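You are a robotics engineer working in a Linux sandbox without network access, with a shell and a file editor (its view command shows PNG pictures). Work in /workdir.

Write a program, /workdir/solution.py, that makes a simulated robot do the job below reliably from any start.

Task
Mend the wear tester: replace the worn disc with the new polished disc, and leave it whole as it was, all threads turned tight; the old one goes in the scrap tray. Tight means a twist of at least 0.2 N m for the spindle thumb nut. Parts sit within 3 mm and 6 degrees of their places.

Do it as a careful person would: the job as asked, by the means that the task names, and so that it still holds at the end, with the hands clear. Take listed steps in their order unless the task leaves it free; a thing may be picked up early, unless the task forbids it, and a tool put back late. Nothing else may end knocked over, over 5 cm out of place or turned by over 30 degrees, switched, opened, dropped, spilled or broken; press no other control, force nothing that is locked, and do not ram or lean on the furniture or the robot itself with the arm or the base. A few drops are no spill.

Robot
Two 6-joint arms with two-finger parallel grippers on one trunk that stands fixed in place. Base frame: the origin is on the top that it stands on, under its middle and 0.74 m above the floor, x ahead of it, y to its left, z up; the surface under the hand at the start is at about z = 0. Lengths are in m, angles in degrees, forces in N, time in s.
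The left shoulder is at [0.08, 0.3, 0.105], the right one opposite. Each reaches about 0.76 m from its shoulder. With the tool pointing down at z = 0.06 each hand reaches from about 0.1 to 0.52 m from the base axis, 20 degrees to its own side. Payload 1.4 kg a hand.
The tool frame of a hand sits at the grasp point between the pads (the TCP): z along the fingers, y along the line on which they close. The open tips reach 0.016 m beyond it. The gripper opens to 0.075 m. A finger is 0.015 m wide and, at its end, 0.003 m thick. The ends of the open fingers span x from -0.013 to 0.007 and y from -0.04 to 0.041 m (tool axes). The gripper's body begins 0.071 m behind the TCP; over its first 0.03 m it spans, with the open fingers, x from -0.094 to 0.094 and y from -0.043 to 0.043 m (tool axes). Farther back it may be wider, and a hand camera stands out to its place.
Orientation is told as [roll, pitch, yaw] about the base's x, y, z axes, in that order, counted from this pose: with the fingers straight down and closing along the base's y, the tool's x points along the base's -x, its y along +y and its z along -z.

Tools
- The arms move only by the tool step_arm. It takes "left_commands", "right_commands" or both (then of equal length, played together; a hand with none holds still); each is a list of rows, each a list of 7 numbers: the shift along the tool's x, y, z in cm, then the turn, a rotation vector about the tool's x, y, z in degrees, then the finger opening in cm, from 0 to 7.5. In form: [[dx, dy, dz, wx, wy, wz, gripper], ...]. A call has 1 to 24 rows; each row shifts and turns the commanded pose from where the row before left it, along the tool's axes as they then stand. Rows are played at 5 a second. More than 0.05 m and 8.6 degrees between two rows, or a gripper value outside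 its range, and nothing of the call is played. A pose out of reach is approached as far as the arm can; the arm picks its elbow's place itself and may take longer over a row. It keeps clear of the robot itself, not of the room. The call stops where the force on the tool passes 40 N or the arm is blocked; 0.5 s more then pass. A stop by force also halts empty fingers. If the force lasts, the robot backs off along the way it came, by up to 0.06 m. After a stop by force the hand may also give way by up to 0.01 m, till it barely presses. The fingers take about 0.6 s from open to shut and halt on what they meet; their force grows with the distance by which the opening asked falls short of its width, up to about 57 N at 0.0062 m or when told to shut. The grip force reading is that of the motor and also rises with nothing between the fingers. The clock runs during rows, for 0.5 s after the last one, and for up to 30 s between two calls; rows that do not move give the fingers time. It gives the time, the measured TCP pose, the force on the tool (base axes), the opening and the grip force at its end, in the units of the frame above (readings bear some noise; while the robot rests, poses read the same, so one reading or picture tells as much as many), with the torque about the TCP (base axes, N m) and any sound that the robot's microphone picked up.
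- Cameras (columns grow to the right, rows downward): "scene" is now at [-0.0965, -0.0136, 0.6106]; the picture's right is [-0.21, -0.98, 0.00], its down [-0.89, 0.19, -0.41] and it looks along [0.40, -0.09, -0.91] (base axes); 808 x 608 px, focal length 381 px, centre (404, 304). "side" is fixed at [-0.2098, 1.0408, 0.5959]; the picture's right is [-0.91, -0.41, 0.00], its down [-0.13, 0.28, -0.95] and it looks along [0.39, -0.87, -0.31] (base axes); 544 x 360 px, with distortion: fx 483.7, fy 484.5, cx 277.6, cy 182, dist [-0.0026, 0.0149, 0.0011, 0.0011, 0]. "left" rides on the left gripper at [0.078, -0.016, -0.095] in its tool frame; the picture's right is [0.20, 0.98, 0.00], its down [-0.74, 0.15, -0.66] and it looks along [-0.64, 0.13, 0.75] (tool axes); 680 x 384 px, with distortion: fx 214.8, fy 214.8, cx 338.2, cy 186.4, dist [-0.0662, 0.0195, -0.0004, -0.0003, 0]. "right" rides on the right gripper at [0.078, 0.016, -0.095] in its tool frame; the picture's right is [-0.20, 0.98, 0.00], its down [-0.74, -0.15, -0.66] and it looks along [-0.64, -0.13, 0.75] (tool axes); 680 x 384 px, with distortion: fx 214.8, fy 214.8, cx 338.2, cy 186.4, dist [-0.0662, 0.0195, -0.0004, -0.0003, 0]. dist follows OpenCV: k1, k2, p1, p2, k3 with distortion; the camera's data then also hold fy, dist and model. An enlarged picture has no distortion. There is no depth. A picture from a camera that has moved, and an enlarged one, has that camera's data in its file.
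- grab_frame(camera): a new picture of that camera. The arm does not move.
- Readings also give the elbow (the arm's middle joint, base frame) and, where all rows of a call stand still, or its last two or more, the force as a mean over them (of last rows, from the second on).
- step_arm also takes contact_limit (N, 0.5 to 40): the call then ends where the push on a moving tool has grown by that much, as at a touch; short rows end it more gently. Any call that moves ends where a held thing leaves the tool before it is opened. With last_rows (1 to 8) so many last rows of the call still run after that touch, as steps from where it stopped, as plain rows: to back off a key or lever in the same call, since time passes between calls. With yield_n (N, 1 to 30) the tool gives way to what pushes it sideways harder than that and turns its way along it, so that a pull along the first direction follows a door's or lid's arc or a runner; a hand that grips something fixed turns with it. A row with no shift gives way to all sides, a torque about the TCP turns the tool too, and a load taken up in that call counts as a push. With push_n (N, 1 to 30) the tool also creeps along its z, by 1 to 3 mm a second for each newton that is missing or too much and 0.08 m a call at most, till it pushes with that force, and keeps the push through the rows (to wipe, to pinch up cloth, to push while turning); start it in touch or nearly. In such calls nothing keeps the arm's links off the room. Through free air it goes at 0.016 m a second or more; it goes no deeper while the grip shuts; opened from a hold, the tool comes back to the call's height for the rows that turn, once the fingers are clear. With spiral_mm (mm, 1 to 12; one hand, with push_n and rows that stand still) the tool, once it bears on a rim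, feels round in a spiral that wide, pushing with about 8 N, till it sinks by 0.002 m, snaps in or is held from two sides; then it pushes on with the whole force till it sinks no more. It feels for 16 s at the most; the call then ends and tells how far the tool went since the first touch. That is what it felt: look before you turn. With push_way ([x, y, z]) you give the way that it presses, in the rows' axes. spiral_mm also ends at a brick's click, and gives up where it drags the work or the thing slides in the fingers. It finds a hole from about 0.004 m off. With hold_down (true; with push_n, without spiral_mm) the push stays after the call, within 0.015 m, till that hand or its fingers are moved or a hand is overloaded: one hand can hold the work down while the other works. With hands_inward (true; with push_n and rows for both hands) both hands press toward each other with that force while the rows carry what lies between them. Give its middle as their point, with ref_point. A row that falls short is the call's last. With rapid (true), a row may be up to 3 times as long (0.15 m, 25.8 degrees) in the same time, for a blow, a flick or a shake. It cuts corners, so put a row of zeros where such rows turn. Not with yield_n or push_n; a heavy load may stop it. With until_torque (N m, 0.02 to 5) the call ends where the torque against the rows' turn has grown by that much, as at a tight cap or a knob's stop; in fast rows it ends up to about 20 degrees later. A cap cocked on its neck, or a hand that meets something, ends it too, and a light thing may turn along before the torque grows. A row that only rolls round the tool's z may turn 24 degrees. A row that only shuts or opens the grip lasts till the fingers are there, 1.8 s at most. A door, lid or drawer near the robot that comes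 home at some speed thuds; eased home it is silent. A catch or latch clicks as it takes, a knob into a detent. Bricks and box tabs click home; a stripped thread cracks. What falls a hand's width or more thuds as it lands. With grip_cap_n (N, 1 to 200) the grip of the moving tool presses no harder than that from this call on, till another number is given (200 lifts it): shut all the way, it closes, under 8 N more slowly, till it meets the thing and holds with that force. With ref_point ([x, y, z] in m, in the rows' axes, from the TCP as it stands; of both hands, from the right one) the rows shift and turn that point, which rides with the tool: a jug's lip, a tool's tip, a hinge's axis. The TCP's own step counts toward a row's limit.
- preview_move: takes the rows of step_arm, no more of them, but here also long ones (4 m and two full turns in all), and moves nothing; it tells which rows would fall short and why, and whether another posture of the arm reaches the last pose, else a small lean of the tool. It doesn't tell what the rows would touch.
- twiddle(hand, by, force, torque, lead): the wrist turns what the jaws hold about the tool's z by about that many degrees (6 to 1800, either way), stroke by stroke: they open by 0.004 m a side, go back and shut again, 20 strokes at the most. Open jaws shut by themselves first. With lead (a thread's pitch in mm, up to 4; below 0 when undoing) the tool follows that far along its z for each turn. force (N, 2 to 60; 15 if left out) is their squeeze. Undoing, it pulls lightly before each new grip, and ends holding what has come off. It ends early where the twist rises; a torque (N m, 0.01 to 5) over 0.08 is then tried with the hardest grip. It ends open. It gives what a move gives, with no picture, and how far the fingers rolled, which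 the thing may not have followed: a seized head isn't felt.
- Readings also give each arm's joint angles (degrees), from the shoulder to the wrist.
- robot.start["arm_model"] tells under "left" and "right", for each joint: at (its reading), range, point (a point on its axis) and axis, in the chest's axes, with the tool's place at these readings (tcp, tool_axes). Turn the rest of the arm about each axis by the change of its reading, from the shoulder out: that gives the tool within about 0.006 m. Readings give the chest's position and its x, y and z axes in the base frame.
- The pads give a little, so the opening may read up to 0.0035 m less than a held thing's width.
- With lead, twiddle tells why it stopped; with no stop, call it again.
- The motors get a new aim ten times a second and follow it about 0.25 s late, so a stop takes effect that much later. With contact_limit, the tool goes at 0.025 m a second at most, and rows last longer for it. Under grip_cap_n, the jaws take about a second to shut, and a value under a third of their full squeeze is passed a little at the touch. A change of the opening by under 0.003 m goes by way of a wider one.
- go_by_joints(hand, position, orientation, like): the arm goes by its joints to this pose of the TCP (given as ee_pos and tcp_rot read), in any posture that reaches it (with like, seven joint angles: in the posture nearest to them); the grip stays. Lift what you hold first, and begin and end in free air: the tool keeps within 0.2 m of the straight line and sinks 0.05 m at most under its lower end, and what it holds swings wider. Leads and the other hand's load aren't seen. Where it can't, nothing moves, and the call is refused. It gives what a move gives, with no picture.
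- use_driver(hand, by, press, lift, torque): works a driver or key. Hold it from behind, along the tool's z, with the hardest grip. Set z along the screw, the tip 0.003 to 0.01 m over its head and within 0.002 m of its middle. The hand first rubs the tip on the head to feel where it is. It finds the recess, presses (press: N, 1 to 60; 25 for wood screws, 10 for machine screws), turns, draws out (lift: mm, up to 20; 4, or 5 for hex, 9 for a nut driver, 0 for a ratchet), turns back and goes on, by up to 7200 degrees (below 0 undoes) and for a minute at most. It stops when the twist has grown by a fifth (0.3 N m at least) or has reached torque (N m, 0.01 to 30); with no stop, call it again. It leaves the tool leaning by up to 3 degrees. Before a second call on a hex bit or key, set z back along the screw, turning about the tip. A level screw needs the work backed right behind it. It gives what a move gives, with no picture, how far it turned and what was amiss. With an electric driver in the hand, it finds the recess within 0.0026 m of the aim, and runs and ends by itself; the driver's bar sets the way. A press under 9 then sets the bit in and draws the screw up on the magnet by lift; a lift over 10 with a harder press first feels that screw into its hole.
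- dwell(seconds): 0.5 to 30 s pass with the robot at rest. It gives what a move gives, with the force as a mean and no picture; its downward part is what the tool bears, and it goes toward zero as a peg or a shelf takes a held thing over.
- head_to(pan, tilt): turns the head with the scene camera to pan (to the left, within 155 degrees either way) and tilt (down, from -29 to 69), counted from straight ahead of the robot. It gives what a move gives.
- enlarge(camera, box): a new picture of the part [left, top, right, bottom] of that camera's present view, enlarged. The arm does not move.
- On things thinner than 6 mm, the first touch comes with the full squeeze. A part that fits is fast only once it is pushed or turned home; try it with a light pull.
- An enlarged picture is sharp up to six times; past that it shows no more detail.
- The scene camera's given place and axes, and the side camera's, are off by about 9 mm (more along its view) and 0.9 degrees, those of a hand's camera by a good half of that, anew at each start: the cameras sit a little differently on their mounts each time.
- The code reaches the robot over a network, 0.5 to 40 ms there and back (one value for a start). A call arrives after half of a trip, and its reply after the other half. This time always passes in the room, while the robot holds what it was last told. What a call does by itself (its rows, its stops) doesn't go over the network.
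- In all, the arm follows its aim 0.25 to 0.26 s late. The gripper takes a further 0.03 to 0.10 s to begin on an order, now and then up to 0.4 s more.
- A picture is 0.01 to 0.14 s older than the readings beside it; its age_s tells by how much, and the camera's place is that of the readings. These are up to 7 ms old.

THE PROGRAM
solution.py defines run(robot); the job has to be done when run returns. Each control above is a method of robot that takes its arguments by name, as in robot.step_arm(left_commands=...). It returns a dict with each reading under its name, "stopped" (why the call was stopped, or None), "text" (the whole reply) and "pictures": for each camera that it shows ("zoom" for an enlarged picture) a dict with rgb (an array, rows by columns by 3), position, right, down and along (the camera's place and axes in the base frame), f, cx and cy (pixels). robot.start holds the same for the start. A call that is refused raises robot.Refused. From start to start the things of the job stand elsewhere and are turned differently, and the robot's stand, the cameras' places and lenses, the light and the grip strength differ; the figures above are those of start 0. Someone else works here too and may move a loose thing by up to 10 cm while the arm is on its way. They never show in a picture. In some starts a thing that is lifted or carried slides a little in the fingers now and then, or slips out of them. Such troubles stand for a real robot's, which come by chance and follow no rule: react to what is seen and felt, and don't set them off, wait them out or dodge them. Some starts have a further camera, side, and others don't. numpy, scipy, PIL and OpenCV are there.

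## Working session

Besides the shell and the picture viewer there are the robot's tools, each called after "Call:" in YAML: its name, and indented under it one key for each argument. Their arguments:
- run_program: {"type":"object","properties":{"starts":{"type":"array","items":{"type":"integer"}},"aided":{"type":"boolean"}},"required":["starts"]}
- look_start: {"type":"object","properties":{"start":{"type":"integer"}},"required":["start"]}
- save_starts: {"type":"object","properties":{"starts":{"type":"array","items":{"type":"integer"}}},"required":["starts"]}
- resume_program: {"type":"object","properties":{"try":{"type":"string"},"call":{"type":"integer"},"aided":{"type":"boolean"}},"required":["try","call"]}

Start 0 reads:
time_s: 0.0
left_ee_pos: [0.3967, 0.2966, 0.1195]
left_tcp_rot: [-0.2, 0.8, 0.0]
left_force: [0.6, 0.2, 0.3]
left_ft_torque: [-0.03, 0.04, -0.01]
left_finger_gap: 0.0748
left_grasp_force: 0.1
left_joint angles: [0.4, 25.2, 0.0, 75.0, 80.6, 89.8, 0.4]
left_elbow: [0.1924, 0.3013, 0.343]
right_ee_pos: [0.3936, -0.2967, 0.1251]
right_tcp_rot: [0.2, 2.0, 0.0]
right_force: [-0.2, 0.3, -0.2]
right_ft_torque: [-0.03, 0.02, -0.01]
right_finger_gap: 0.075
right_grasp_force: 0.2
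right_joint angles: [0.4, 25.7, 0.0, 73.4, 82.9, 89.8, 0.4]
right_elbow: [0.1961, -0.2977, 0.3441]
chest position: [-0.0001, -0.0001, 0.105]
chest axes: [[1.0, 0.0, 0.0], [0.0, 1.0, 0.0], [0.0, 0.0, 1.0]]
head pan, tilt: [-12.1, 65.8]
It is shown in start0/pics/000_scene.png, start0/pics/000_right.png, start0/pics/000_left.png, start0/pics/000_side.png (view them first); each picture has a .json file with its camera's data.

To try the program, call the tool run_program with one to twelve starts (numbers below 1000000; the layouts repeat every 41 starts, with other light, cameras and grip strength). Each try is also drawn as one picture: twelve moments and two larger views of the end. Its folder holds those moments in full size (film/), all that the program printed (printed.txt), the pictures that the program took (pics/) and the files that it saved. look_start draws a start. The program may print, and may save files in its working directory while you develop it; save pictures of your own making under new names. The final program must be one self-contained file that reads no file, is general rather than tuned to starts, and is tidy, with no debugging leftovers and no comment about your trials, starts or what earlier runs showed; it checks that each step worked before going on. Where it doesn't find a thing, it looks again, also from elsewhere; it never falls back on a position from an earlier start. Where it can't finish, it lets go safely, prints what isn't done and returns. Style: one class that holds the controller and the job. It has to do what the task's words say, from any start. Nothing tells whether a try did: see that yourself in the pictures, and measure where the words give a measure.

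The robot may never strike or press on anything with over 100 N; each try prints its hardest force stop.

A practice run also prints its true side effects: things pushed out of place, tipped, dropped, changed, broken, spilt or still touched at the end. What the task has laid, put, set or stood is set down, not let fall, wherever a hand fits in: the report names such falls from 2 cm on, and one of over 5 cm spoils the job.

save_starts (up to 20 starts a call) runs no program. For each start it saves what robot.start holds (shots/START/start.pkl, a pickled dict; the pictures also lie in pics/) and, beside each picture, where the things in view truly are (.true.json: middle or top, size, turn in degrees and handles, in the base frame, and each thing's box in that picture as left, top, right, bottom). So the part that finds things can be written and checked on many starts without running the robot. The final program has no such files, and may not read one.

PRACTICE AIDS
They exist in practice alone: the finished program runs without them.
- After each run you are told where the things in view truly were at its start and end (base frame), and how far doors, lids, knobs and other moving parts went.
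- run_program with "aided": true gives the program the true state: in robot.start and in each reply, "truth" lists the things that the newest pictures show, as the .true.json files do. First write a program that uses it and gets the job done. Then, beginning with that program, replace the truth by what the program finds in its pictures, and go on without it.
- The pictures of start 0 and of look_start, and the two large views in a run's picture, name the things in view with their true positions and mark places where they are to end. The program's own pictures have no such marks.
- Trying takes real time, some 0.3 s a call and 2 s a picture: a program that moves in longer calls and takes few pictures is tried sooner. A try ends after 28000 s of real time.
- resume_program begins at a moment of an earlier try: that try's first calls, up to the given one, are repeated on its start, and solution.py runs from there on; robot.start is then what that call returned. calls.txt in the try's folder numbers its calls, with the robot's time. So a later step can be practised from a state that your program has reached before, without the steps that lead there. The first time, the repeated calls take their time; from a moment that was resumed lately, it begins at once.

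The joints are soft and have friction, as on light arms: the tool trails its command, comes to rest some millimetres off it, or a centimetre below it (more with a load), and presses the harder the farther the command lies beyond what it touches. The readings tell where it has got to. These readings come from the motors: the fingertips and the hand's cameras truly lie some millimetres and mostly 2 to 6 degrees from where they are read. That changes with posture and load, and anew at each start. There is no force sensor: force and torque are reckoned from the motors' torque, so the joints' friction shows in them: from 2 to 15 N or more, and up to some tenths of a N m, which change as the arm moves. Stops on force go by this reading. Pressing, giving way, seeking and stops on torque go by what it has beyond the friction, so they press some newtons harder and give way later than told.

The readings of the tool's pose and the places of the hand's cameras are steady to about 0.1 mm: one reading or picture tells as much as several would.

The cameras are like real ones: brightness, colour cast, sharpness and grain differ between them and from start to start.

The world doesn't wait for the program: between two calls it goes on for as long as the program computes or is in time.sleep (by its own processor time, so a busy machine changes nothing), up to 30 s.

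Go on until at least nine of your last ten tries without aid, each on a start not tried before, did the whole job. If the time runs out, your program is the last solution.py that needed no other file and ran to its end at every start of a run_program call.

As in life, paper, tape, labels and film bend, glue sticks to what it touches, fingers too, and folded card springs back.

```bash
cd /workdir; ls -laR . | head -50; nproc; free -g; python3 -c "import cv2, scipy, numpy; print(cv2.__version__, scipy.__version__, numpy.__version__)"
```

```text
.:
total 16
drwxr-xr-x  4 agent agent 4096 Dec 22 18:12 .
drwxr-xr-x 22 root  root  4096 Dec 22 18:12 ..
drwxr-xr-x  2 agent agent 4096 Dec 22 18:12 pics
drwxr-xr-x  3 agent agent 4096 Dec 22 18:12 start0

./pics:
total 8
drwxr-xr-x 2 agent agent 4096 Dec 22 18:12 .
drwxr-xr-x 4 agent agent 4096 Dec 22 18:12 ..

./start0:
total 12
drwxr-xr-x 3 agent agent 4096 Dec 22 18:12 .
drwxr-xr-x 4 agent agent 4096 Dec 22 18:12 ..
drwxr-xr-x 2 agent agent 4096 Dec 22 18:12 pics

./start0/pics:
total 1476
drwxr-xr-x 2 agent agent   4096 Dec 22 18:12 .
drwxr-xr-x 3 agent agent   4096 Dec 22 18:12 ..
-rw-r--r-- 1 agent agent    275 Jan  1  1970 000_left.json
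-rw-r--r-- 1 agent agent 293366 Jan  1  1970 000_left.png
-rw-r--r-- 1 agent agent    281 Jan  1  1970 000_right.json
-rw-r--r-- 1 agent agent 305828 Jan  1  1970 000_right.png
-rw-r--r-- 1 agent agent    201 Jan  1  1970 000_scene.json
-rw-r--r-- 1 agent agent 573362 Jan  1  1970 000_scene.png
-rw-r--r-- 1 agent agent    278 Jan  1  1970 000_side.json
-rw-r--r-- 1 agent agent 307211 Jan  1  1970 000_side.png
2
               total        used        free      shared  buff/cache   available
Mem:               3           0           3           0           0           3
Swap:              0           0           0
4.12.0 1.16.1 2.3.5
```

View /workdir/start0/pics/000_scene.png

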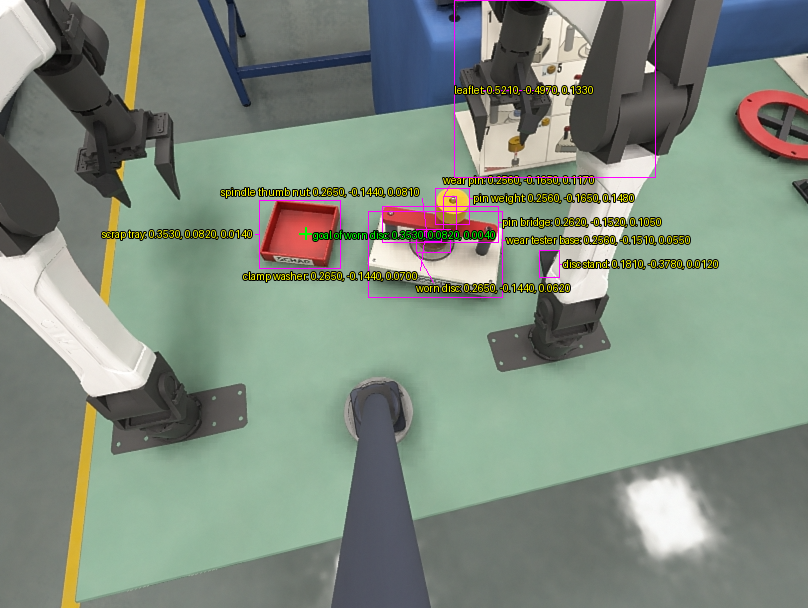

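View /workdir/start0/pics/000_right.png

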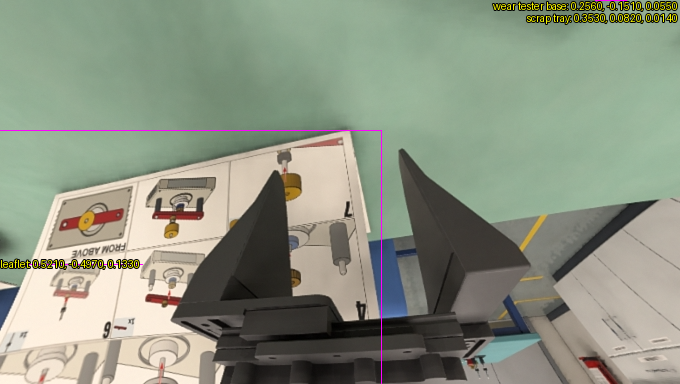

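View /workdir/start0/pics/000_left.png

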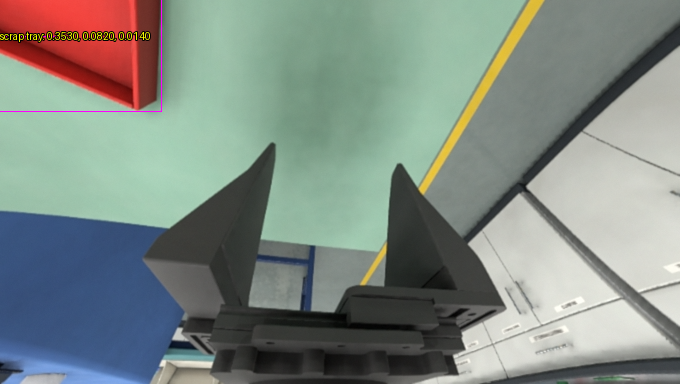

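View /workdir/start0/pics/000_side.png

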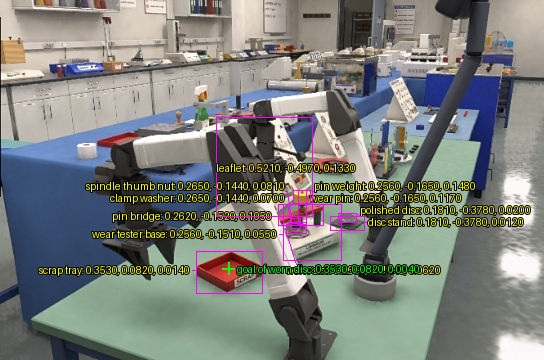

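Call:
save_starts:
  starts: [0,1,2,3,4,5,6,7,8,9,10,11,12,13,14,15,16,17,18,19]

```text
shots/0: start.pkl, pics/000_scene.true.json, pics/000_right.true.json, pics/000_left.true.json, pics/000_side.true.json
shots/1: start.pkl, pics/000_scene.true.json, pics/000_right.true.json, pics/000_left.true.json, pics/000_side.true.json
shots/2: start.pkl, pics/000_scene.true.json, pics/000_right.true.json, pics/000_left.true.json, pics/000_side.true.json
shots/3: start.pkl, pics/000_scene.true.json, pics/000_right.true.json, pics/000_left.true.json, pics/000_side.true.json
shots/4: start.pkl, pics/000_scene.true.json, pics/000_right.true.json, pics/000_left.true.json, pics/000_side.true.json
shots/5: start.pkl, pics/000_scene.true.json, pics/000_right.true.json, pics/000_left.true.json, pics/000_side.true.json
shots/6: start.pkl, pics/000_scene.true.json, pics/000_right.true.json, pics/000_left.true.json, pics/000_side.true.json
shots/7: start.pkl, pics/000_scene.true.json, pics/000_right.true.json, pics/000_left.true.json, pics/000_side.true.json
shots/8: start.pkl, pics/000_scene.true.json, pics/000_right.true.json, pics/000_left.true.json, pics/000_side.true.json
shots/9: start.pkl, pics/000_scene.true.json, pics/000_right.true.json, pics/000_left.true.json, pics/000_side.true.json
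shots/10: start.pkl, pics/000_scene.true.json, pics/000_right.true.json, pics/000_left.true.json, pics/000_side.true.json
shots/11: start.pkl, pics/000_scene.true.json, pics/000_right.true.json, pics/000_left.true.json, pics/000_side.true.json
shots/12: start.pkl, pics/000_scene.true.json, pics/000_right.true.json, pics/000_left.true.json, pics/000_side.true.json
shots/13: start.pkl, pics/000_scene.true.json, pics/000_right.true.json, pics/000_left.true.json, pics/000_side.true.json
start 14: the simulator could not run this start; take another
shots/15: start.pkl, pics/000_scene.true.json, pics/000_right.true.json, pics/000_left.true.json, pics/000_side.true.json
shots/16: start.pkl, pics/000_scene.true.json, pics/000_right.true.json, pics/000_left.true.json, pics/000_side.true.json
shots/17: start.pkl, pics/000_scene.true.json, pics/000_right.true.json, pics/000_left.true.json, pics/000_side.true.json
shots/18: start.pkl, pics/000_scene.true.json, pics/000_right.true.json, pics/000_left.true.json, pics/000_side.true.json
shots/19: start.pkl, pics/000_scene.true.json, pics/000_right.true.json, pics/000_left.true.json, pics/000_side.true.json
```

```bash
cd /workdir; cat start0/pics/*.json; ls -R shots | head -40
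```

```text
{"position": [0.32, 0.2804, 0.2158], "right": [-0.2038, 0.979, 0.0003], "down": [0.7483, 0.1556, 0.6448], "along": [0.6312, 0.1316, -0.7643], "f": 214.8, "cx": 338.2, "cy": 186.4, "fy": 214.8, "dist": [-0.0662, 0.0195, -0.0004, -0.0003, 0], "model": "radial", "age_s": 0.026}{"position": [0.3205, -0.2819, 0.2215], "right": [0.2013, 0.9795, -0.0024], "down": [0.7617, -0.1549, 0.6292], "along": [0.6159, -0.1284, -0.7773], "f": 214.8, "cx": 338.2, "cy": 186.4, "fy": 214.8, "dist": [-0.0662, 0.0195, -0.0004, -0.0003, 0], "model": "radial", "age_s": 0.038}{"position": [-0.0965, -0.0136, 0.6106], "right": [-0.2104, -0.9776, 0.0], "down": [-0.8915, 0.1918, -0.4105], "along": [0.4013, -0.0864, -0.9119], "f": 381.3, "cx": 404.0, "cy": 304.0, "age_s": 0.044}{"position": [-0.2098, 1.0408, 0.5959], "right": [-0.9137, -0.4065, 0.0], "down": [-0.1262, 0.2837, -0.9506], "along": [0.3864, -0.8685, -0.3105], "f": 483.7, "cx": 277.6, "cy": 182.0, "fy": 484.5, "dist": [-0.0026, 0.0149, 0.0011, 0.0011, 0], "model": "radial", "age_s": 0.026}shots:
0
1
10
11
12
13
15
16
17
18
19
2
3
4
5
6
7
8
9

shots/0:
pics
start.pkl

shots/0/pics:
000_left.json
000_left.png
000_left.true.json
000_right.json
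000_right.png
000_right.true.json
000_scene.json
000_scene.png
000_scene.true.json
000_side.json
000_side.png
000_side.true.json

shots/1:
```

```bash
cd /workdir; cat shots/0/pics/000_scene.true.json; echo; cat shots/0/pics/000_side.true.json; python3 -c "
import pickle
d=pickle.load(open('shots/0/start.pkl','rb'))
for k,v in d.items():
    if k!='pictures': print(k,repr(v))
    else: print({c:list(p.keys()) for c,p in v.items()})
"
```

```text
{"time_s": 0.0, "things": [{"name": "wear tester base", "centre": [0.256, -0.151, 0.055], "size": [0.22, 0.124, 0.109], "yaw": -114.0, "tilt": 0, "foot_top_z": [0.0, 0.109], "box": [368, 211, 502, 297]}, {"name": "polished disc", "centre": [0.181, -0.378, 0.02], "size": [0.058, 0.058, 0.008], "yaw": -100.0, "tilt": 0, "foot_top_z": [0.016, 0.024]}, {"name": "clamp washer", "centre": [0.265, -0.144, 0.07], "size": [0.028, 0.028, 0.008], "yaw": -114.0, "tilt": 0, "foot_top_z": [0.066, 0.074], "box": [424, 231, 441, 241]}, {"name": "pin bridge", "centre": [0.262, -0.152, 0.105], "size": [0.188, 0.028, 0.024], "yaw": -114.0, "tilt": 0, "foot_top_z": [0.093, 0.117], "box": [382, 206, 498, 242]}, {"name": "wear pin", "centre": [0.256, -0.165, 0.117], "size": [0.024, 0.021, 0.102], "yaw": -114.0, "tilt": 0, "foot_top_z": [0.066, 0.168], "box": [443, 196, 456, 238]}, {"name": "pin weight", "centre": [0.256, -0.165, 0.148], "size": [0.048, 0.048, 0.024], "yaw": -114.0, "tilt": 0, "foot_top_z": [0.136, 0.16], "box": [435, 188, 469, 224]}, {"name": "spindle thumb nut", "centre": [0.265, -0.144, 0.081], "size": [0.027, 0.027, 0.015], "yaw": -114.0, "tilt": 0, "foot_top_z": [0.074, 0.089], "box": [426, 231, 441, 237]}, {"name": "worn disc", "centre": [0.265, -0.144, 0.062], "size": [0.058, 0.058, 0.008], "yaw": -114.0, "tilt": 0, "foot_top_z":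 [0.058, 0.066], "box": [416, 229, 450, 252]}, {"name": "scrap tray floor", "top": [0.353, 0.082, 0.004], "size": [0.108, 0.108], "yaw": -109.0}, {"name": "leaflet", "centre": [0.521, -0.497, 0.133], "size": [0.42, 0.193, 0.265], "yaw": -90.0, "tilt": 0, "foot_top_z": [0.0, 0.265], "box": [454, 0, 655, 177]}, {"name": "scrap tray", "centre": [0.353, 0.082, 0.014], "size": [0.12, 0.12, 0.028], "yaw": -109.0, "tilt": 0, "foot_top_z": [0.0, 0.028], "box": [259, 200, 340, 268]}, {"name": "disc stand", "centre": [0.181, -0.378, 0.012], "size": [0.084, 0.084, 0.024], "yaw": -100.0, "tilt": 0, "foot_top_z": [0.0, 0.024], "box": [539, 250, 559, 277]}]}
{"time_s": 0.0, "things": [{"name": "wear tester base", "centre": [0.256, -0.151, 0.055], "size": [0.22, 0.124, 0.109], "yaw": -114.0, "tilt": 0, "foot_top_z": [0.0, 0.109], "box": [283, 204, 341, 260]}, {"name": "polished disc", "centre": [0.181, -0.378, 0.02], "size": [0.058, 0.058, 0.008], "yaw": -100.0, "tilt": 0, "foot_top_z": [0.016, 0.024], "box": [338, 213, 356, 222]}, {"name": "clamp washer", "centre": [0.265, -0.144, 0.07], "size": [0.028, 0.028, 0.008], "yaw": -114.0, "tilt": 0, "foot_top_z": [0.066, 0.074], "box": [291, 223, 300, 228]}, {"name": "pin bridge", "centre": [0.262, -0.152, 0.105], "size": [0.188, 0.028, 0.024], "yaw": -114.0, "tilt": 0, "foot_top_z": [0.093, 0.117], "box": [278, 204, 323, 225]}, {"name": "wear pin", "centre": [0.256, -0.165, 0.117], "size": [0.024, 0.021, 0.102], "yaw": -114.0, "tilt": 0, "foot_top_z": [0.066, 0.168], "box": [298, 190, 306, 224]}, {"name": "pin weight", "centre": [0.256, -0.165, 0.148], "size": [0.048, 0.048, 0.024], "yaw": -114.0, "tilt": 0, "foot_top_z": [0.136, 0.16], "box": [293, 190, 310, 203]}, {"name": "spindle thumb nut", "centre": [0.265, -0.144, 0.081], "size": [0.027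, 0.027, 0.015], "yaw": -114.0, "tilt": 0, "foot_top_z": [0.074, 0.089], "box": [291, 218, 300, 225]}, {"name": "worn disc", "centre": [0.265, -0.144, 0.062], "size": [0.058, 0.058, 0.008], "yaw": -114.0, "tilt": 0, "foot_top_z": [0.058, 0.066], "box": [286, 222, 306, 233]}, {"name": "scrap tray floor", "top": [0.353, 0.082, 0.004], "size": [0.108, 0.108], "yaw": -109.0}, {"name": "leaflet", "centre": [0.521, -0.497, 0.133], "size": [0.42, 0.193, 0.265], "yaw": -90.0, "tilt": 0, "foot_top_z": [0.0, 0.265], "box": [216, 117, 312, 216]}, {"name": "scrap tray", "centre": [0.353, 0.082, 0.014], "size": [0.12, 0.12, 0.028], "yaw": -109.0, "tilt": 0, "foot_top_z": [0.0, 0.028], "box": [196, 251, 262, 293]}, {"name": "disc stand", "centre": [0.181, -0.378, 0.012], "size": [0.084, 0.084, 0.024], "yaw": -100.0, "tilt": 0, "foot_top_z": [0.0, 0.024], "box": [330, 216, 364, 230]}]}stopped None
text 'time_s: 0.0\nleft_ee_pos: [0.3967, 0.2966, 0.1195]\nleft_tcp_rot: [-0.2, 0.8, 0.0]\nleft_force: [0.6, 0.2, 0.3]\nleft_ft_torque: [-0.03, 0.04, -0.01]\nleft_finger_gap: 0.0748\nleft_grasp_force: 0.1\nleft_joint angles: [0.4, 25.2, 0.0, 75.0, 80.6, 89.8, 0.4]\nleft_elbow: [0.1924, 0.3013, 0.343]\nright_ee_pos: [0.3936, -0.2967, 0.1251]\nright_tcp_rot: [0.2, 2.0, 0.0]\nright_force: [-0.2, 0.3, -0.2]\nright_ft_torque: [-0.03, 0.02, -0.01]\nright_finger_gap: 0.075\nright_grasp_force: 0.2\nright_joint angles: [0.4, 25.7, 0.0, 73.4, 82.9, 89.8, 0.4]\nright_elbow: [0.1961, -0.2977, 0.3441]\nchest position: [-0.0001, -0.0001, 0.105]\nchest axes: [[1.0, 0.0, 0.0], [0.0, 1.0, 0.0], [0.0, 0.0, 1.0]]\nhead pan, tilt: [-12.1, 65.8]'
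time_s 0.0
left_ee_pos [0.3967, 0.2966, 0.1195]
left_tcp_rot [-0.2, 0.8, 0.0]
left_force [0.6, 0.2, 0.3]
left_ft_torque [-0.03, 0.04, -0.01]
left_finger_gap 0.0748
left_grasp_force 0.1
left_joint angles [0.4, 25.2, 0.0, 75.0, 80.6, 89.8, 0.4]
left_elbow [0.1924, 0.3013, 0.343]
right_ee_pos [0.3936, -0.2967, 0.1251]
right_tcp_rot [0.2, 2.0, 0.0]
right_force [-0.2, 0.3, -0.2]
right_ft_torque [-0.03, 0.02, -0.01]
right_finger_gap 0.075
right_grasp_force 0.2
right_joint angles [0.4, 25.7, 0.0, 73.4, 82.9, 89.8, 0.4]
right_elbow [0.1961, -0.2977, 0.3441]
chest position [-0.0001, -0.0001, 0.105]
chest axes [[1.0, 0.0, 0.0], [0.0, 1.0, 0.0], [0.0, 0.0, 1.0]]
head pan, tilt [-12.1, 65.8]
{'scene': ['position', 'right', 'down', 'along', 'f', 'cx', 'cy', 'age_s', 'rgb'], 'right': ['position', 'right', 'down', 'along', 'f', 'cx', 'cy', 'fy', 'dist', 'model', 'age_s', 'rgb'], 'left': ['position', 'right', 'down', 'along', 'f', 'cx', 'cy', 'fy', 'dist', 'model', 'age_s', 'rgb'], 'side': ['position', 'right', 'down', 'along', 'f', 'cx', 'cy', 'fy', 'dist', 'model', 'age_s', 'rgb']}
arm_model {'left': {'at': [0.42, 25.23, 0.0, 75.03, 80.58, 89.77, 0.4], 'range': [[-148.0, 173.0], [-88.0, 118.0], [0.0, 0.0], [2.0, 175.0], [-88.0, 88.0], [2.0, 178.0], [-118.0, 118.0]], 'point': [[0.06, 0.3, -0.0409], [0.08, 0.2998, 0.0], [0.08, 0.2998, 0.0], [0.1925, 0.299, 0.2389], [0.4443, 0.2972, 0.2543], [0.4827, 0.2969, 0.1797], [0.4427, 0.2971, 0.145]], 'axis': [[0.0, 0.0, -1.0], [0.0072, 1.0, 0.0], [0.0, 0.0, 0.0], [0.0072, 1.0, 0.0], [0.0072, 1.0, 0.0], [0.9999, -0.0072, -0.0145], [0.0146, 0.0039, 0.9999]], 'slides': [False, False, False, False, False, False, False], 'tcp': [0.3968, 0.2966, 0.0147], 'tool_axes': [[-0.9999, 0.0003, 0.0146], [0.0002, 1.0, -0.0039], [-0.0146, -0.0039, -0.9999]]}, 'right':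 {'at': [0.4, 25.65, 0.0, 73.4, 82.93, 89.77, 0.35], 'range': [[-148.0, 173.0], [-88.0, 118.0], [0.0, 0.0], [2.0, 175.0], [-88.0, 88.0], [2.0, 178.0], [-118.0, 118.0]], 'point': [[0.06, -0.3, -0.0409], [0.08, -0.2998, 0.0], [0.08, -0.2998, 0.0], [0.1943, -0.299, 0.238], [0.4457, -0.2973, 0.2587], [0.4826, -0.2971, 0.1834], [0.4419, -0.2972, 0.1495]], 'axis': [[0.0, 0.0, 1.0], [-0.0069, 1.0, 0.0], [0.0, 0.0, 0.0], [-0.0069, 1.0, 0.0], [-0.0069, 1.0, 0.0], [-0.9994, -0.0069, 0.0346], [-0.0346, 0.0039, -0.9994]], 'slides': [False, False, False, False, False, False, False], 'tcp': [0.3934, -0.2967, 0.0201], 'tool_axes': [[-0.9994, -0.0007, 0.0346], [-0.0006, 1.0, 0.0039], [-0.0346, 0.0039, -0.9994]]}}
```

View /workdir/shots/0/pics/000_scene.png

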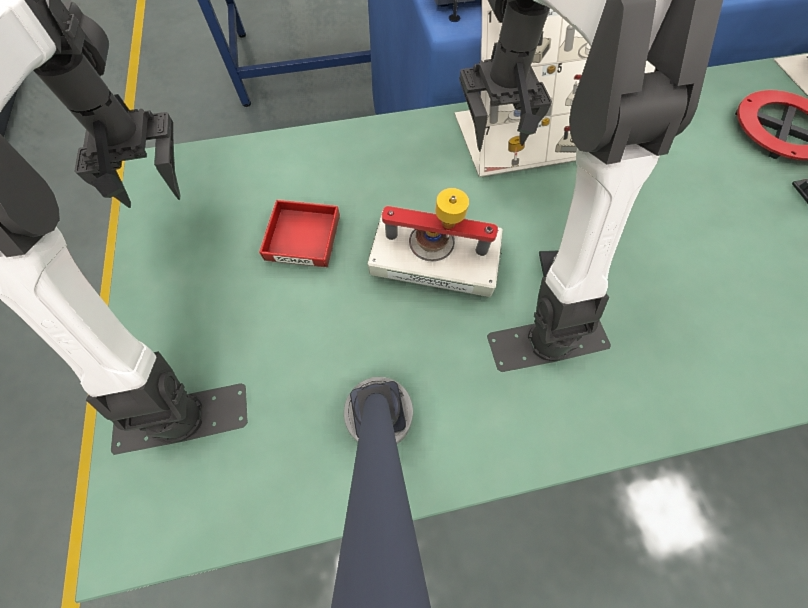

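Call:
save_starts:
  starts: [20,21,22,23,24,25,26,27,28,29,30,31,32,33,34,35,36,37,38,39]

```text
shots/20: start.pkl, pics/000_scene.true.json, pics/000_right.true.json, pics/000_left.true.json, pics/000_side.true.json
shots/21: start.pkl, pics/000_scene.true.json, pics/000_right.true.json, pics/000_left.true.json, pics/000_side.true.json
shots/22: start.pkl, pics/000_scene.true.json, pics/000_right.true.json, pics/000_left.true.json, pics/000_side.true.json
shots/23: start.pkl, pics/000_scene.true.json, pics/000_right.true.json, pics/000_left.true.json, pics/000_side.true.json
shots/24: start.pkl, pics/000_scene.true.json, pics/000_right.true.json, pics/000_left.true.json, pics/000_side.true.json
shots/25: start.pkl, pics/000_scene.true.json, pics/000_right.true.json, pics/000_left.true.json, pics/000_side.true.json
shots/26: start.pkl, pics/000_scene.true.json, pics/000_right.true.json, pics/000_left.true.json, pics/000_side.true.json
shots/27: start.pkl, pics/000_scene.true.json, pics/000_right.true.json, pics/000_left.true.json, pics/000_side.true.json
shots/28: start.pkl, pics/000_scene.true.json, pics/000_right.true.json, pics/000_left.true.json, pics/000_side.true.json
shots/29: start.pkl, pics/000_scene.true.json, pics/000_right.true.json, pics/000_left.true.json, pics/000_side.true.json
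shots/30: start.pkl, pics/000_scene.true.json, pics/000_right.true.json, pics/000_left.true.json, pics/000_side.true.json
shots/31: start.pkl, pics/000_scene.true.json, pics/000_right.true.json, pics/000_left.true.json, pics/000_side.true.json
shots/32: start.pkl, pics/000_scene.true.json, pics/000_right.true.json, pics/000_left.true.json, pics/000_side.true.json
shots/33: start.pkl, pics/000_scene.true.json, pics/000_right.true.json, pics/000_left.true.json, pics/000_side.true.json
shots/34: start.pkl, pics/000_scene.true.json, pics/000_right.true.json, pics/000_left.true.json, pics/000_side.true.json
shots/35: start.pkl, pics/000_scene.true.json, pics/000_right.true.json, pics/000_left.true.json, pics/000_side.true.json
shots/36: start.pkl, pics/000_scene.true.json, pics/000_right.true.json, pics/000_left.true.json, pics/000_side.true.json
shots/37: start.pkl, pics/000_scene.true.json, pics/000_right.true.json, pics/000_left.true.json, pics/000_side.true.json
shots/38: start.pkl, pics/000_scene.true.json, pics/000_right.true.json, pics/000_left.true.json, pics/000_side.true.json
shots/39: start.pkl, pics/000_scene.true.json, pics/000_right.true.json, pics/000_left.true.json, pics/000_side.true.json
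```

```bash
cd /workdir; cat > summ.py <<'E'
import json,glob,os,pickle
for s in sorted(int(x) for x in os.listdir('shots')):
    T={}
    for f in glob.glob(f'shots/{s}/pics/*.true.json'):
        for t in json.load(open(f))['things']: T[t['name']]=t
    d=pickle.load(open(f'shots/{s}/start.pkl','rb'))
    def g(n):
        t=T.get(n)
        if not t: return 'None'
        return f"{t['centre']} {t['yaw']}"
    print(s,'base',g('wear tester base'),'| disc',g('worn disc'),'| new',g('polished disc'),'| tray',g('scrap tray'),'| leaf',g('leaflet'), d['head pan, tilt'], list(d['pictures']).count('side'), sorted(set(T)-{'wear tester base','worn disc','polished disc','scrap tray','leaflet','clamp washer','pin bridge','wear pin','pin weight','spindle thumb nut','scrap tray floor','disc stand'}))
E
python3 summ.py
```

```text
0 base [0.256, -0.151, 0.055] -114.0 | disc [0.265, -0.144, 0.062] -114.0 | new [0.181, -0.378, 0.02] -100.0 | tray [0.353, 0.082, 0.014] -109.0 | leaf [0.521, -0.497, 0.133] -90.0 [-12.1, 65.8] 1 []
1 base [0.325, -0.092, 0.055] -45.0 | disc [0.322, -0.081, 0.062] -45.0 | new [0.428, -0.313, 0.02] -25.0 | tray [0.227, 0.103, 0.014] -35.0 | leaf [0.665, -0.106, 0.133] -45.0 [-19.1, 55.4] 1 []
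2 base [0.328, -0.147, 0.055] -89.0 | disc [0.333, -0.137, 0.062] -89.0 | new [0.311, -0.35, 0.02] -109.0 | tray [0.358, 0.163, 0.014] -58.0 | leaf [0.524, -0.385, 0.133] -86.0 [-2.0, 42.2] 1 []
3 base [0.342, -0.115, 0.055] -88.0 | disc [0.347, -0.105, 0.062] -88.0 | new [0.528, -0.203, 0.02] -61.0 | tray [0.27, 0.113, 0.014] -50.0 | leaf [0.597, -0.02, 0.133] -44.0 [-3.0, 54.4] 1 []
4 base [0.229, -0.047, 0.055] -118.0 | disc [0.239, -0.041, 0.062] -118.0 | new [0.363, -0.274, 0.02] -53.0 | tray [0.336, 0.18, 0.014] -64.0 | leaf [0.553, -0.353, 0.133] -91.0 [-4.6, 60.6] 1 []
5 base [0.244, -0.066, 0.055] -122.0 | disc [0.253, -0.061, 0.062] -122.0 | new [0.224, -0.291, 0.02] -76.0 | tray [0.369, 0.264, 0.014] -57.0 | leaf [0.499, -0.257, 0.133] -84.0 [-3.4, 59.7] 1 []
6 base [0.354, -0.135, 0.055] -75.0 | disc [0.356, -0.124, 0.062] -75.0 | new [0.177, -0.295, 0.02] -115.0 | tray [0.257, 0.151, 0.014] -76.0 | leaf [0.561, -0.366, 0.133] -91.0 [-12.4, 49.2] 1 []
7 base [0.224, -0.007, 0.055] -149.0 | disc [0.235, -0.006, 0.062] -149.0 | new [0.227, -0.289, 0.02] -113.0 | tray [0.369, 0.221, 0.014] -103.0 | leaf [0.54, -0.273, 0.133] -102.0 [-7.5, 54.5] 1 []
8 base [0.326, -0.107, 0.055] -114.0 | disc [0.334, -0.1, 0.062] -114.0 | new [0.271, -0.33, 0.02] -120.0 | tray [0.291, 0.121, 0.014] -96.0 | leaf [0.56, -0.327, 0.133] -86.0 [-11.6, 56.2] 1 []
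9 base [0.264, -0.103, 0.055] -43.0 | disc [0.26, -0.093, 0.062] -43.0 | new [0.338, -0.317, 0.02] -95.0 | tray [0.336, 0.168, 0.014] -88.0 | leaf [0.525, -0.438, 0.133] -85.0 [4.5, 57.0] 1 []
10 base [0.339, -0.107, 0.055] -71.0 | disc [0.341, -0.096, 0.062] -71.0 | new [0.333, -0.346, 0.02] -57.0 | tray [0.389, 0.166, 0.014] -100.0 | leaf [0.565, -0.39, 0.133] -95.0 [-3.9, 47.1] 1 []
11 base [0.249, -0.169, 0.055] -104.0 | disc [0.256, -0.161, 0.062] -104.0 | new [0.22, -0.39, 0.02] -87.0 | tray [0.34, 0.094, 0.014] -77.0 | leaf [0.495, -0.46, 0.133] -82.0 [-12.2, 61.4] 1 []
12 base [0.262, -0.04, 0.055] -97.0 | disc [0.268, -0.03, 0.062] -97.0 | new [0.232, -0.324, 0.02] -116.0 | tray [0.129, 0.166, 0.014] -88.0 | leaf [0.456, -0.402, 0.133] -89.0 [-20.4, 63.7] 1 []
13 base [0.249, -0.167, 0.055] -136.0 | disc [0.26, -0.163, 0.062] -136.0 | new [0.183, -0.37, 0.02] -85.0 | tray [0.24, 0.149, 0.014] -62.0 | leaf [0.503, -0.42, 0.133] -90.0 [-15.6, 66.1] 1 []
15 base [0.304, -0.08, 0.055] -103.0 | disc [0.311, -0.071, 0.062] -103.0 | new [0.208, -0.339, 0.02] -81.0 | tray [0.262, 0.149, 0.014] -80.0 | leaf [0.461, -0.429, 0.133] -91.0 [-9.0, 60.7] 1 []
16 base [0.245, 0.009, 0.055] -78.0 | disc [0.248, 0.019, 0.062] -78.0 | new [0.331, -0.237, 0.02] -98.0 | tray [0.426, 0.126, 0.014] -71.0 | leaf [0.53, -0.209, 0.133] -99.0 [-17.4, 68.8] 1 []
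17 base [0.217, -0.116, 0.055] -108.0 | disc [0.225, -0.108, 0.062] -108.0 | new [0.222, -0.308, 0.02] -81.0 | tray [0.394, 0.11, 0.014] -86.0 | leaf [0.542, -0.432, 0.133] -80.0 [-1.1, 63.7] 1 []
18 base [0.295, -0.121, 0.055] -72.0 | disc [0.297, -0.11, 0.062] -72.0 | new [0.431, -0.314, 0.02] -24.0 | tray [0.206, 0.102, 0.014] -53.0 | leaf [0.665, -0.147, 0.133] -50.0 [-0.1, 57.2] 1 []
19 base [0.293, -0.119, 0.055] -49.0 | disc [0.29, -0.109, 0.062] -49.0 | new [0.363, -0.377, 0.02] -76.0 | tray [0.471, 0.098, 0.014] -88.0 | leaf [0.562, -0.342, 0.133] -89.0 [-12.3, 61.0] 1 []
20 base [0.197, 0.0, 0.055] -68.0 | disc [0.198, 0.012, 0.062] -68.0 | new [0.306, -0.283, 0.02] -96.0 | tray [0.347, 0.264, 0.014] -72.0 | leaf [0.562, -0.335, 0.133] -94.0 [3.0, 61.8] 1 []
21 base [0.302, -0.131, 0.055] -104.0 | disc [0.309, -0.123, 0.062] -104.0 | new [0.358, -0.39, 0.02] -64.0 | tray [0.349, 0.124, 0.014] -117.0 | leaf [0.568, -0.275, 0.133] -88.0 [-17.1, 59.2] 1 []
22 base [0.179, -0.111, 0.055] -79.0 | disc [0.182, -0.101, 0.062] -79.0 | new [0.293, -0.404, 0.02] -114.0 | tray [0.468, 0.07, 0.014] -89.0 | leaf [0.533, -0.348, 0.133] -84.0 [-16.1, 60.3] 1 []
23 base [0.357, -0.085, 0.055] -80.0 | disc [0.36, -0.074, 0.062] -80.0 | new [0.211, -0.221, 0.02] -96.0 | tray [0.321, 0.173, 0.014] -103.0 | leaf [0.508, -0.436, 0.133] -89.0 [-2.5, 62.0] 1 []
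24 base [0.28, -0.113, 0.055] -81.0 | disc [0.283, -0.102, 0.062] -81.0 | new [0.261, -0.308, 0.02] -97.0 | tray [0.334, 0.152, 0.014] -78.0 | leaf [0.515, -0.268, 0.133] -101.0 [-13.0, 53.1] 1 []
25 base [0.266, -0.05, 0.055] -88.0 | disc [0.27, -0.04, 0.062] -88.0 | new [0.374, -0.245, 0.02] -79.0 | tray [0.467, 0.218, 0.014] -68.0 | leaf [0.556, -0.316, 0.133] -90.0 [1.5, 55.4] 1 []
26 base [0.309, -0.056, 0.055] -113.0 | disc [0.317, -0.049, 0.062] -113.0 | new [0.274, -0.263, 0.02] -90.0 | tray [0.285, 0.232, 0.014] -67.0 | leaf [0.554, -0.152, 0.133] -86.0 [12.2, 62.4] 1 []
27 base [0.252, -0.116, 0.055] -73.0 | disc [0.254, -0.105, 0.062] -73.0 | new [0.226, -0.369, 0.02] -62.0 | tray [0.322, 0.122, 0.014] -62.0 | leaf [0.546, -0.464, 0.133] -83.0 [-14.3, 63.4] 1 []
28 base [0.317, -0.201, 0.055] -45.0 | disc [0.314, -0.19, 0.062] -45.0 | new [0.509, -0.276, 0.02] -44.0 | tray [0.246, 0.102, 0.014] -10.0 | leaf [0.629, -0.148, 0.133] -47.0 [-15.5, 63.4] 1 []
29 base [0.343, -0.175, 0.055] 0.0 | disc [0.333, -0.17, 0.062] 0.0 | new [0.551, -0.296, 0.02] -82.0 | tray [0.239, 0.105, 0.014] -12.0 | leaf [0.77, -0.198, 0.133] -54.0 [5.8, 59.4] 1 []
30 base [0.244, -0.08, 0.055] -119.0 | disc [0.253, -0.073, 0.062] -119.0 | new [0.289, -0.292, 0.02] -122.0 | tray [0.177, 0.149, 0.014] -60.0 | leaf [0.471, -0.243, 0.133] -90.0 [-5.4, 61.1] 1 []
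31 base [0.279, -0.047, 0.055] -73.0 | disc [0.28, -0.036, 0.062] -73.0 | new [0.215, -0.255, 0.02] -58.0 | tray [0.26, 0.178, 0.014] -127.0 | leaf [0.486, -0.311, 0.133] -91.0 [-1.4, 55.1] 1 []
32 base [0.331, -0.099, 0.055] -80.0 | disc [0.334, -0.089, 0.062] -80.0 | new [0.427, -0.286, 0.02] -59.0 | tray [0.172, 0.064, 0.014] -7.0 | leaf [0.686, -0.115, 0.133] -42.0 [-18.0, 63.7] 1 []
33 base [0.317, -0.108, 0.055] -133.0 | disc [0.328, -0.104, 0.062] -133.0 | new [0.25, -0.387, 0.02] -121.0 | tray [0.337, 0.12, 0.014] -123.0 | leaf [0.523, -0.465, 0.133] -91.0 [-8.6, 46.4] 1 []
34 base [0.236, -0.14, 0.055] -38.0 | disc [0.231, -0.13, 0.062] -38.0 | new [0.208, -0.376, 0.02] -88.0 | tray [0.304, 0.135, 0.014] -59.0 | leaf [0.497, -0.421, 0.133] -92.0 [-17.6, 53.6] 1 []
35 base [0.244, -0.157, 0.055] -60.0 | disc [0.244, -0.146, 0.062] -60.0 | new [0.238, -0.384, 0.02] -115.0 | tray [0.461, 0.057, 0.014] -90.0 | leaf [0.487, -0.341, 0.133] -95.0 [-14.3, 52.2] 1 []
36 base [0.266, -0.111, 0.055] -57.0 | disc [0.265, -0.1, 0.062] -57.0 | new [0.29, -0.397, 0.02] -63.0 | tray [0.327, 0.125, 0.014] -117.0 | leaf [0.522, -0.424, 0.133] -87.0 [-2.9, 51.2] 1 []
37 base [0.221, -0.038, 0.055] -34.0 | disc [0.215, -0.028, 0.062] -34.0 | new [0.289, -0.252, 0.02] -59.0 | tray [0.226, 0.2, 0.014] -122.0 | leaf [0.546, -0.254, 0.133] -80.0 [-9.2, 58.0] 1 []
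38 base [0.23, -0.039, 0.055] -97.0 | disc [0.236, -0.029, 0.062] -97.0 | new [0.295, -0.273, 0.02] -110.0 | tray [0.485, 0.159, 0.014] -75.0 | leaf [0.534, -0.32, 0.133] -93.0 [-1.8, 57.3] 1 []
39 base [0.177, -0.045, 0.055] -87.0 | disc [0.182, -0.034, 0.062] -87.0 | new [0.163, -0.218, 0.02] -93.0 | tray [0.353, 0.112, 0.014] -121.0 | leaf [0.507, -0.304, 0.133] -104.0 [-16.2, 62.0] 1 []
```

```bash
cd /workdir; cat > solution.py <<'E'
import numpy as np
from PIL import Image
def run(robot):
    def save(r,name,cam):
        Image.fromarray(r['pictures'][cam]['rgb']).save(name)
    T={t['name']:t for t in robot.start['truth']} if isinstance(robot.start.get('truth'),list) else robot.start.get('truth')
    print(type(robot.start.get('truth')), robot.start.get('truth'))
    r=robot.enlarge(camera='scene',box=[355,170,515,310]); print(r['text']); print({k:v for k,v in r['pictures']['zoom'].items() if k!='rgb'}, r['pictures']['zoom']['rgb'].shape)
    r=robot.enlarge(camera='side',box=[260,175,380,275])
    r=robot.go_by_joints(hand='right',position=[0.15,-0.62,0.2],orientation=[0,0,-70]); print(r['text'])
    r=robot.head_to(pan=-35,tilt=35); print(r['text'], list(r['pictures']))
    r=robot.grab_frame(camera='scene')
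    p=r['pictures']['scene']
    def proj(X):
        d=np.array(X)-np.array(p['position'])
        z=d@np.array(p['along'])
        return p['cx']+p['f']*(d@np.array(p['right']))/z, p['cy']+p['f']*(d@np.array(p['down']))/z
    u,v=proj([0.521,-0.497,0.133])
    robot.enlarge(camera='scene',box=[int(u-110),int(v-90),int(u+110),int(v+90)])
    for du in(-50,50):
        for dv in(-35,35):
            robot.enlarge(camera='scene',box=[int(u+du-60),int(v+dv-45),int(u+du+60),int(v+dv+45)])
E
```

```text
(no output)
```

Call:
run_program:
  starts: [0]
  aided: true

```text
start 0: the program crashed; ended at 0 s after 3 calls; force stops 0; side effects: none; picture: runs/003_start0/film.png
truly, at the start (base frame, m): wear tester base middle [0.256, -0.151, 0.055], turned -114.0 degrees; polished disc middle [0.181, -0.378, 0.02], turned -100.0 degrees; clamp washer middle [0.265, -0.144, 0.07], turned -114.0 degrees; pin bridge middle [0.262, -0.152, 0.105], turned -114.0 degrees; wear pin middle [0.256, -0.165, 0.117], turned -114.0 degrees; pin weight middle [0.256, -0.165, 0.148], turned -114.0 degrees; spindle thumb nut middle [0.265, -0.144, 0.081], turned -114.0 degrees; worn disc middle [0.265, -0.144, 0.062], turned -114.0 degrees; scrap tray floor top [0.353, 0.082, 0.004], turned -109.0 degrees; leaflet middle [0.521, -0.497, 0.133], turned -90.0 degrees; scrap tray middle [0.353, 0.082, 0.014], turned -109.0 degrees; disc stand middle [0.181, -0.378, 0.012], turned -100.0 degrees
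truly, at the end (base frame, m): wear tester base middle [0.256, -0.151, 0.055], turned -114.0 degrees; polished disc middle [0.181, -0.378, 0.02], turned -100.0 degrees; clamp washer middle [0.265, -0.144, 0.07], turned -114.0 degrees; pin bridge middle [0.262, -0.152, 0.105], turned -114.0 degrees; wear pin middle [0.256, -0.165, 0.117], turned -114.0 degrees; pin weight middle [0.256, -0.165, 0.148], turned -114.0 degrees; spindle thumb nut middle [0.265, -0.144, 0.081], turned -114.0 degrees; worn disc middle [0.265, -0.144, 0.062], turned -114.0 degrees; scrap tray floor top [0.353, 0.082, 0.004], turned -109.0 degrees; leaflet middle [0.521, -0.497, 0.133], turned -90.0 degrees; scrap tray middle [0.353, 0.082, 0.014], turned -109.0 degrees; disc stand middle [0.181, -0.378, 0.012], turned -100.0 degrees
oot_top_z': [0.0, 0.109]}, {'name': 'polished disc', 'centre': [0.181, -0.378, 0.02], 'size': [0.058, 0.058, 0.008], 'yaw': -100.0, 'tilt': 0, 'foot_top_z': [0.016, 0.024]}, {'name': 'clamp washer', 'centre': [0.265, -0.144, 0.07], 'size': [0.028, 0.028, 0.008], 'yaw': -114.0, 'tilt': 0, 'foot_top_z': [0.066, 0.074]}, {'name': 'pin bridge', 'centre': [0.262, -0.152, 0.105], 'size': [0.188, 0.028, 0.024], 'yaw': -114.0, 'tilt': 0, 'foot_top_z': [0.093, 0.117]}, {'name': 'wear pin', 'centre': [0.256, -0.165, 0.117], 'size': [0.024, 0.021, 0.102], 'yaw': -114.0, 'tilt': 0, 'foot_top_z': [0.066, 0.168]}, {'name': 'pin weight', 'centre': [0.256, -0.165, 0.148], 'size': [0.048, 0.048, 0.024], 'yaw': -114.0, 'tilt': 0, 'foot_top_z': [0.136, 0.16]}, {'name': 'spindle thumb nut', 'centre': [0.265, -0.144, 0.081], 'size': [0.027, 0.027, 0.015], 'yaw': -114.0, 'tilt': 0, 'foot_top_z': [0.074, 0.089]}, {'name': 'worn disc', 'centre': [0.265, -0.144, 0.062], 'size': [0.058, 0.058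, 0.008], 'yaw': -114.0, 'tilt': 0, 'foot_top_z': [0.058, 0.066]}, {'name': 'scrap tray floor', 'top': [0.353, 0.082, 0.004], 'size': [0.108, 0.108], 'yaw': -109.0}, {'name': 'leaflet', 'centre': [0.521, -0.497, 0.133], 'size': [0.42, 0.193, 0.265], 'yaw': -90.0, 'tilt': 0, 'foot_top_z': [0.0, 0.265]}, {'name': 'scrap tray', 'centre': [0.353, 0.082, 0.014], 'size': [0.12, 0.12, 0.028], 'yaw': -109.0, 'tilt': 0, 'foot_top_z': [0.0, 0.028]}, {'name': 'disc stand', 'centre': [0.181, -0.378, 0.012], 'size': [0.084, 0.084, 0.024], 'yaw': -100.0, 'tilt': 0, 'foot_top_z': [0.0, 0.024]}]
4.34 times; it has an f, cx and cy of its own
{'position': array([-0.0965, -0.0136,  0.6106]), 'right': array([-0.2104, -0.9776,  0.    ]), 'down': array([-0.8915,  0.1918, -0.4105]), 'along': array([ 0.4013, -0.0864, -0.9119]), 'f': 1655.9, 'cx': 269.4, 'cy': 581.9, 'age_s': 0.028} (608, 808, 3)
Traceback (most recent call last):
  File "solution.py", line 10, in run
    r=robot.go_by_joints(hand='right',position=[0.15,-0.62,0.2],orientation=[0,0,-70]); print(r['text'])
Refused: it found no way there; nothing moved
```

```bash
cd /workdir; ls -R runs; cat runs/*/calls.txt
```

```text
runs:
003_start0

runs/003_start0:
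calls.txt
film
film.png
pics
printed.txt
solution.py

runs/003_start0/film:
00_0s.png
01_0s.png
02_0s.png
03_0s.png
04_0s.png
05_0s.png
06_0s.png
07_0s.png
08_0s.png
09_0s.png
10_0s.png
11_0s.png

runs/003_start0/pics:
000_left.json
000_left.png
000_right.json
000_right.png
000_scene.json
000_scene.png
000_side.json
000_side.png
001_zoom.json
001_zoom.png
002_zoom.json
002_zoom.png
1 0.1 s enlarge
2 0.1 s enlarge
```

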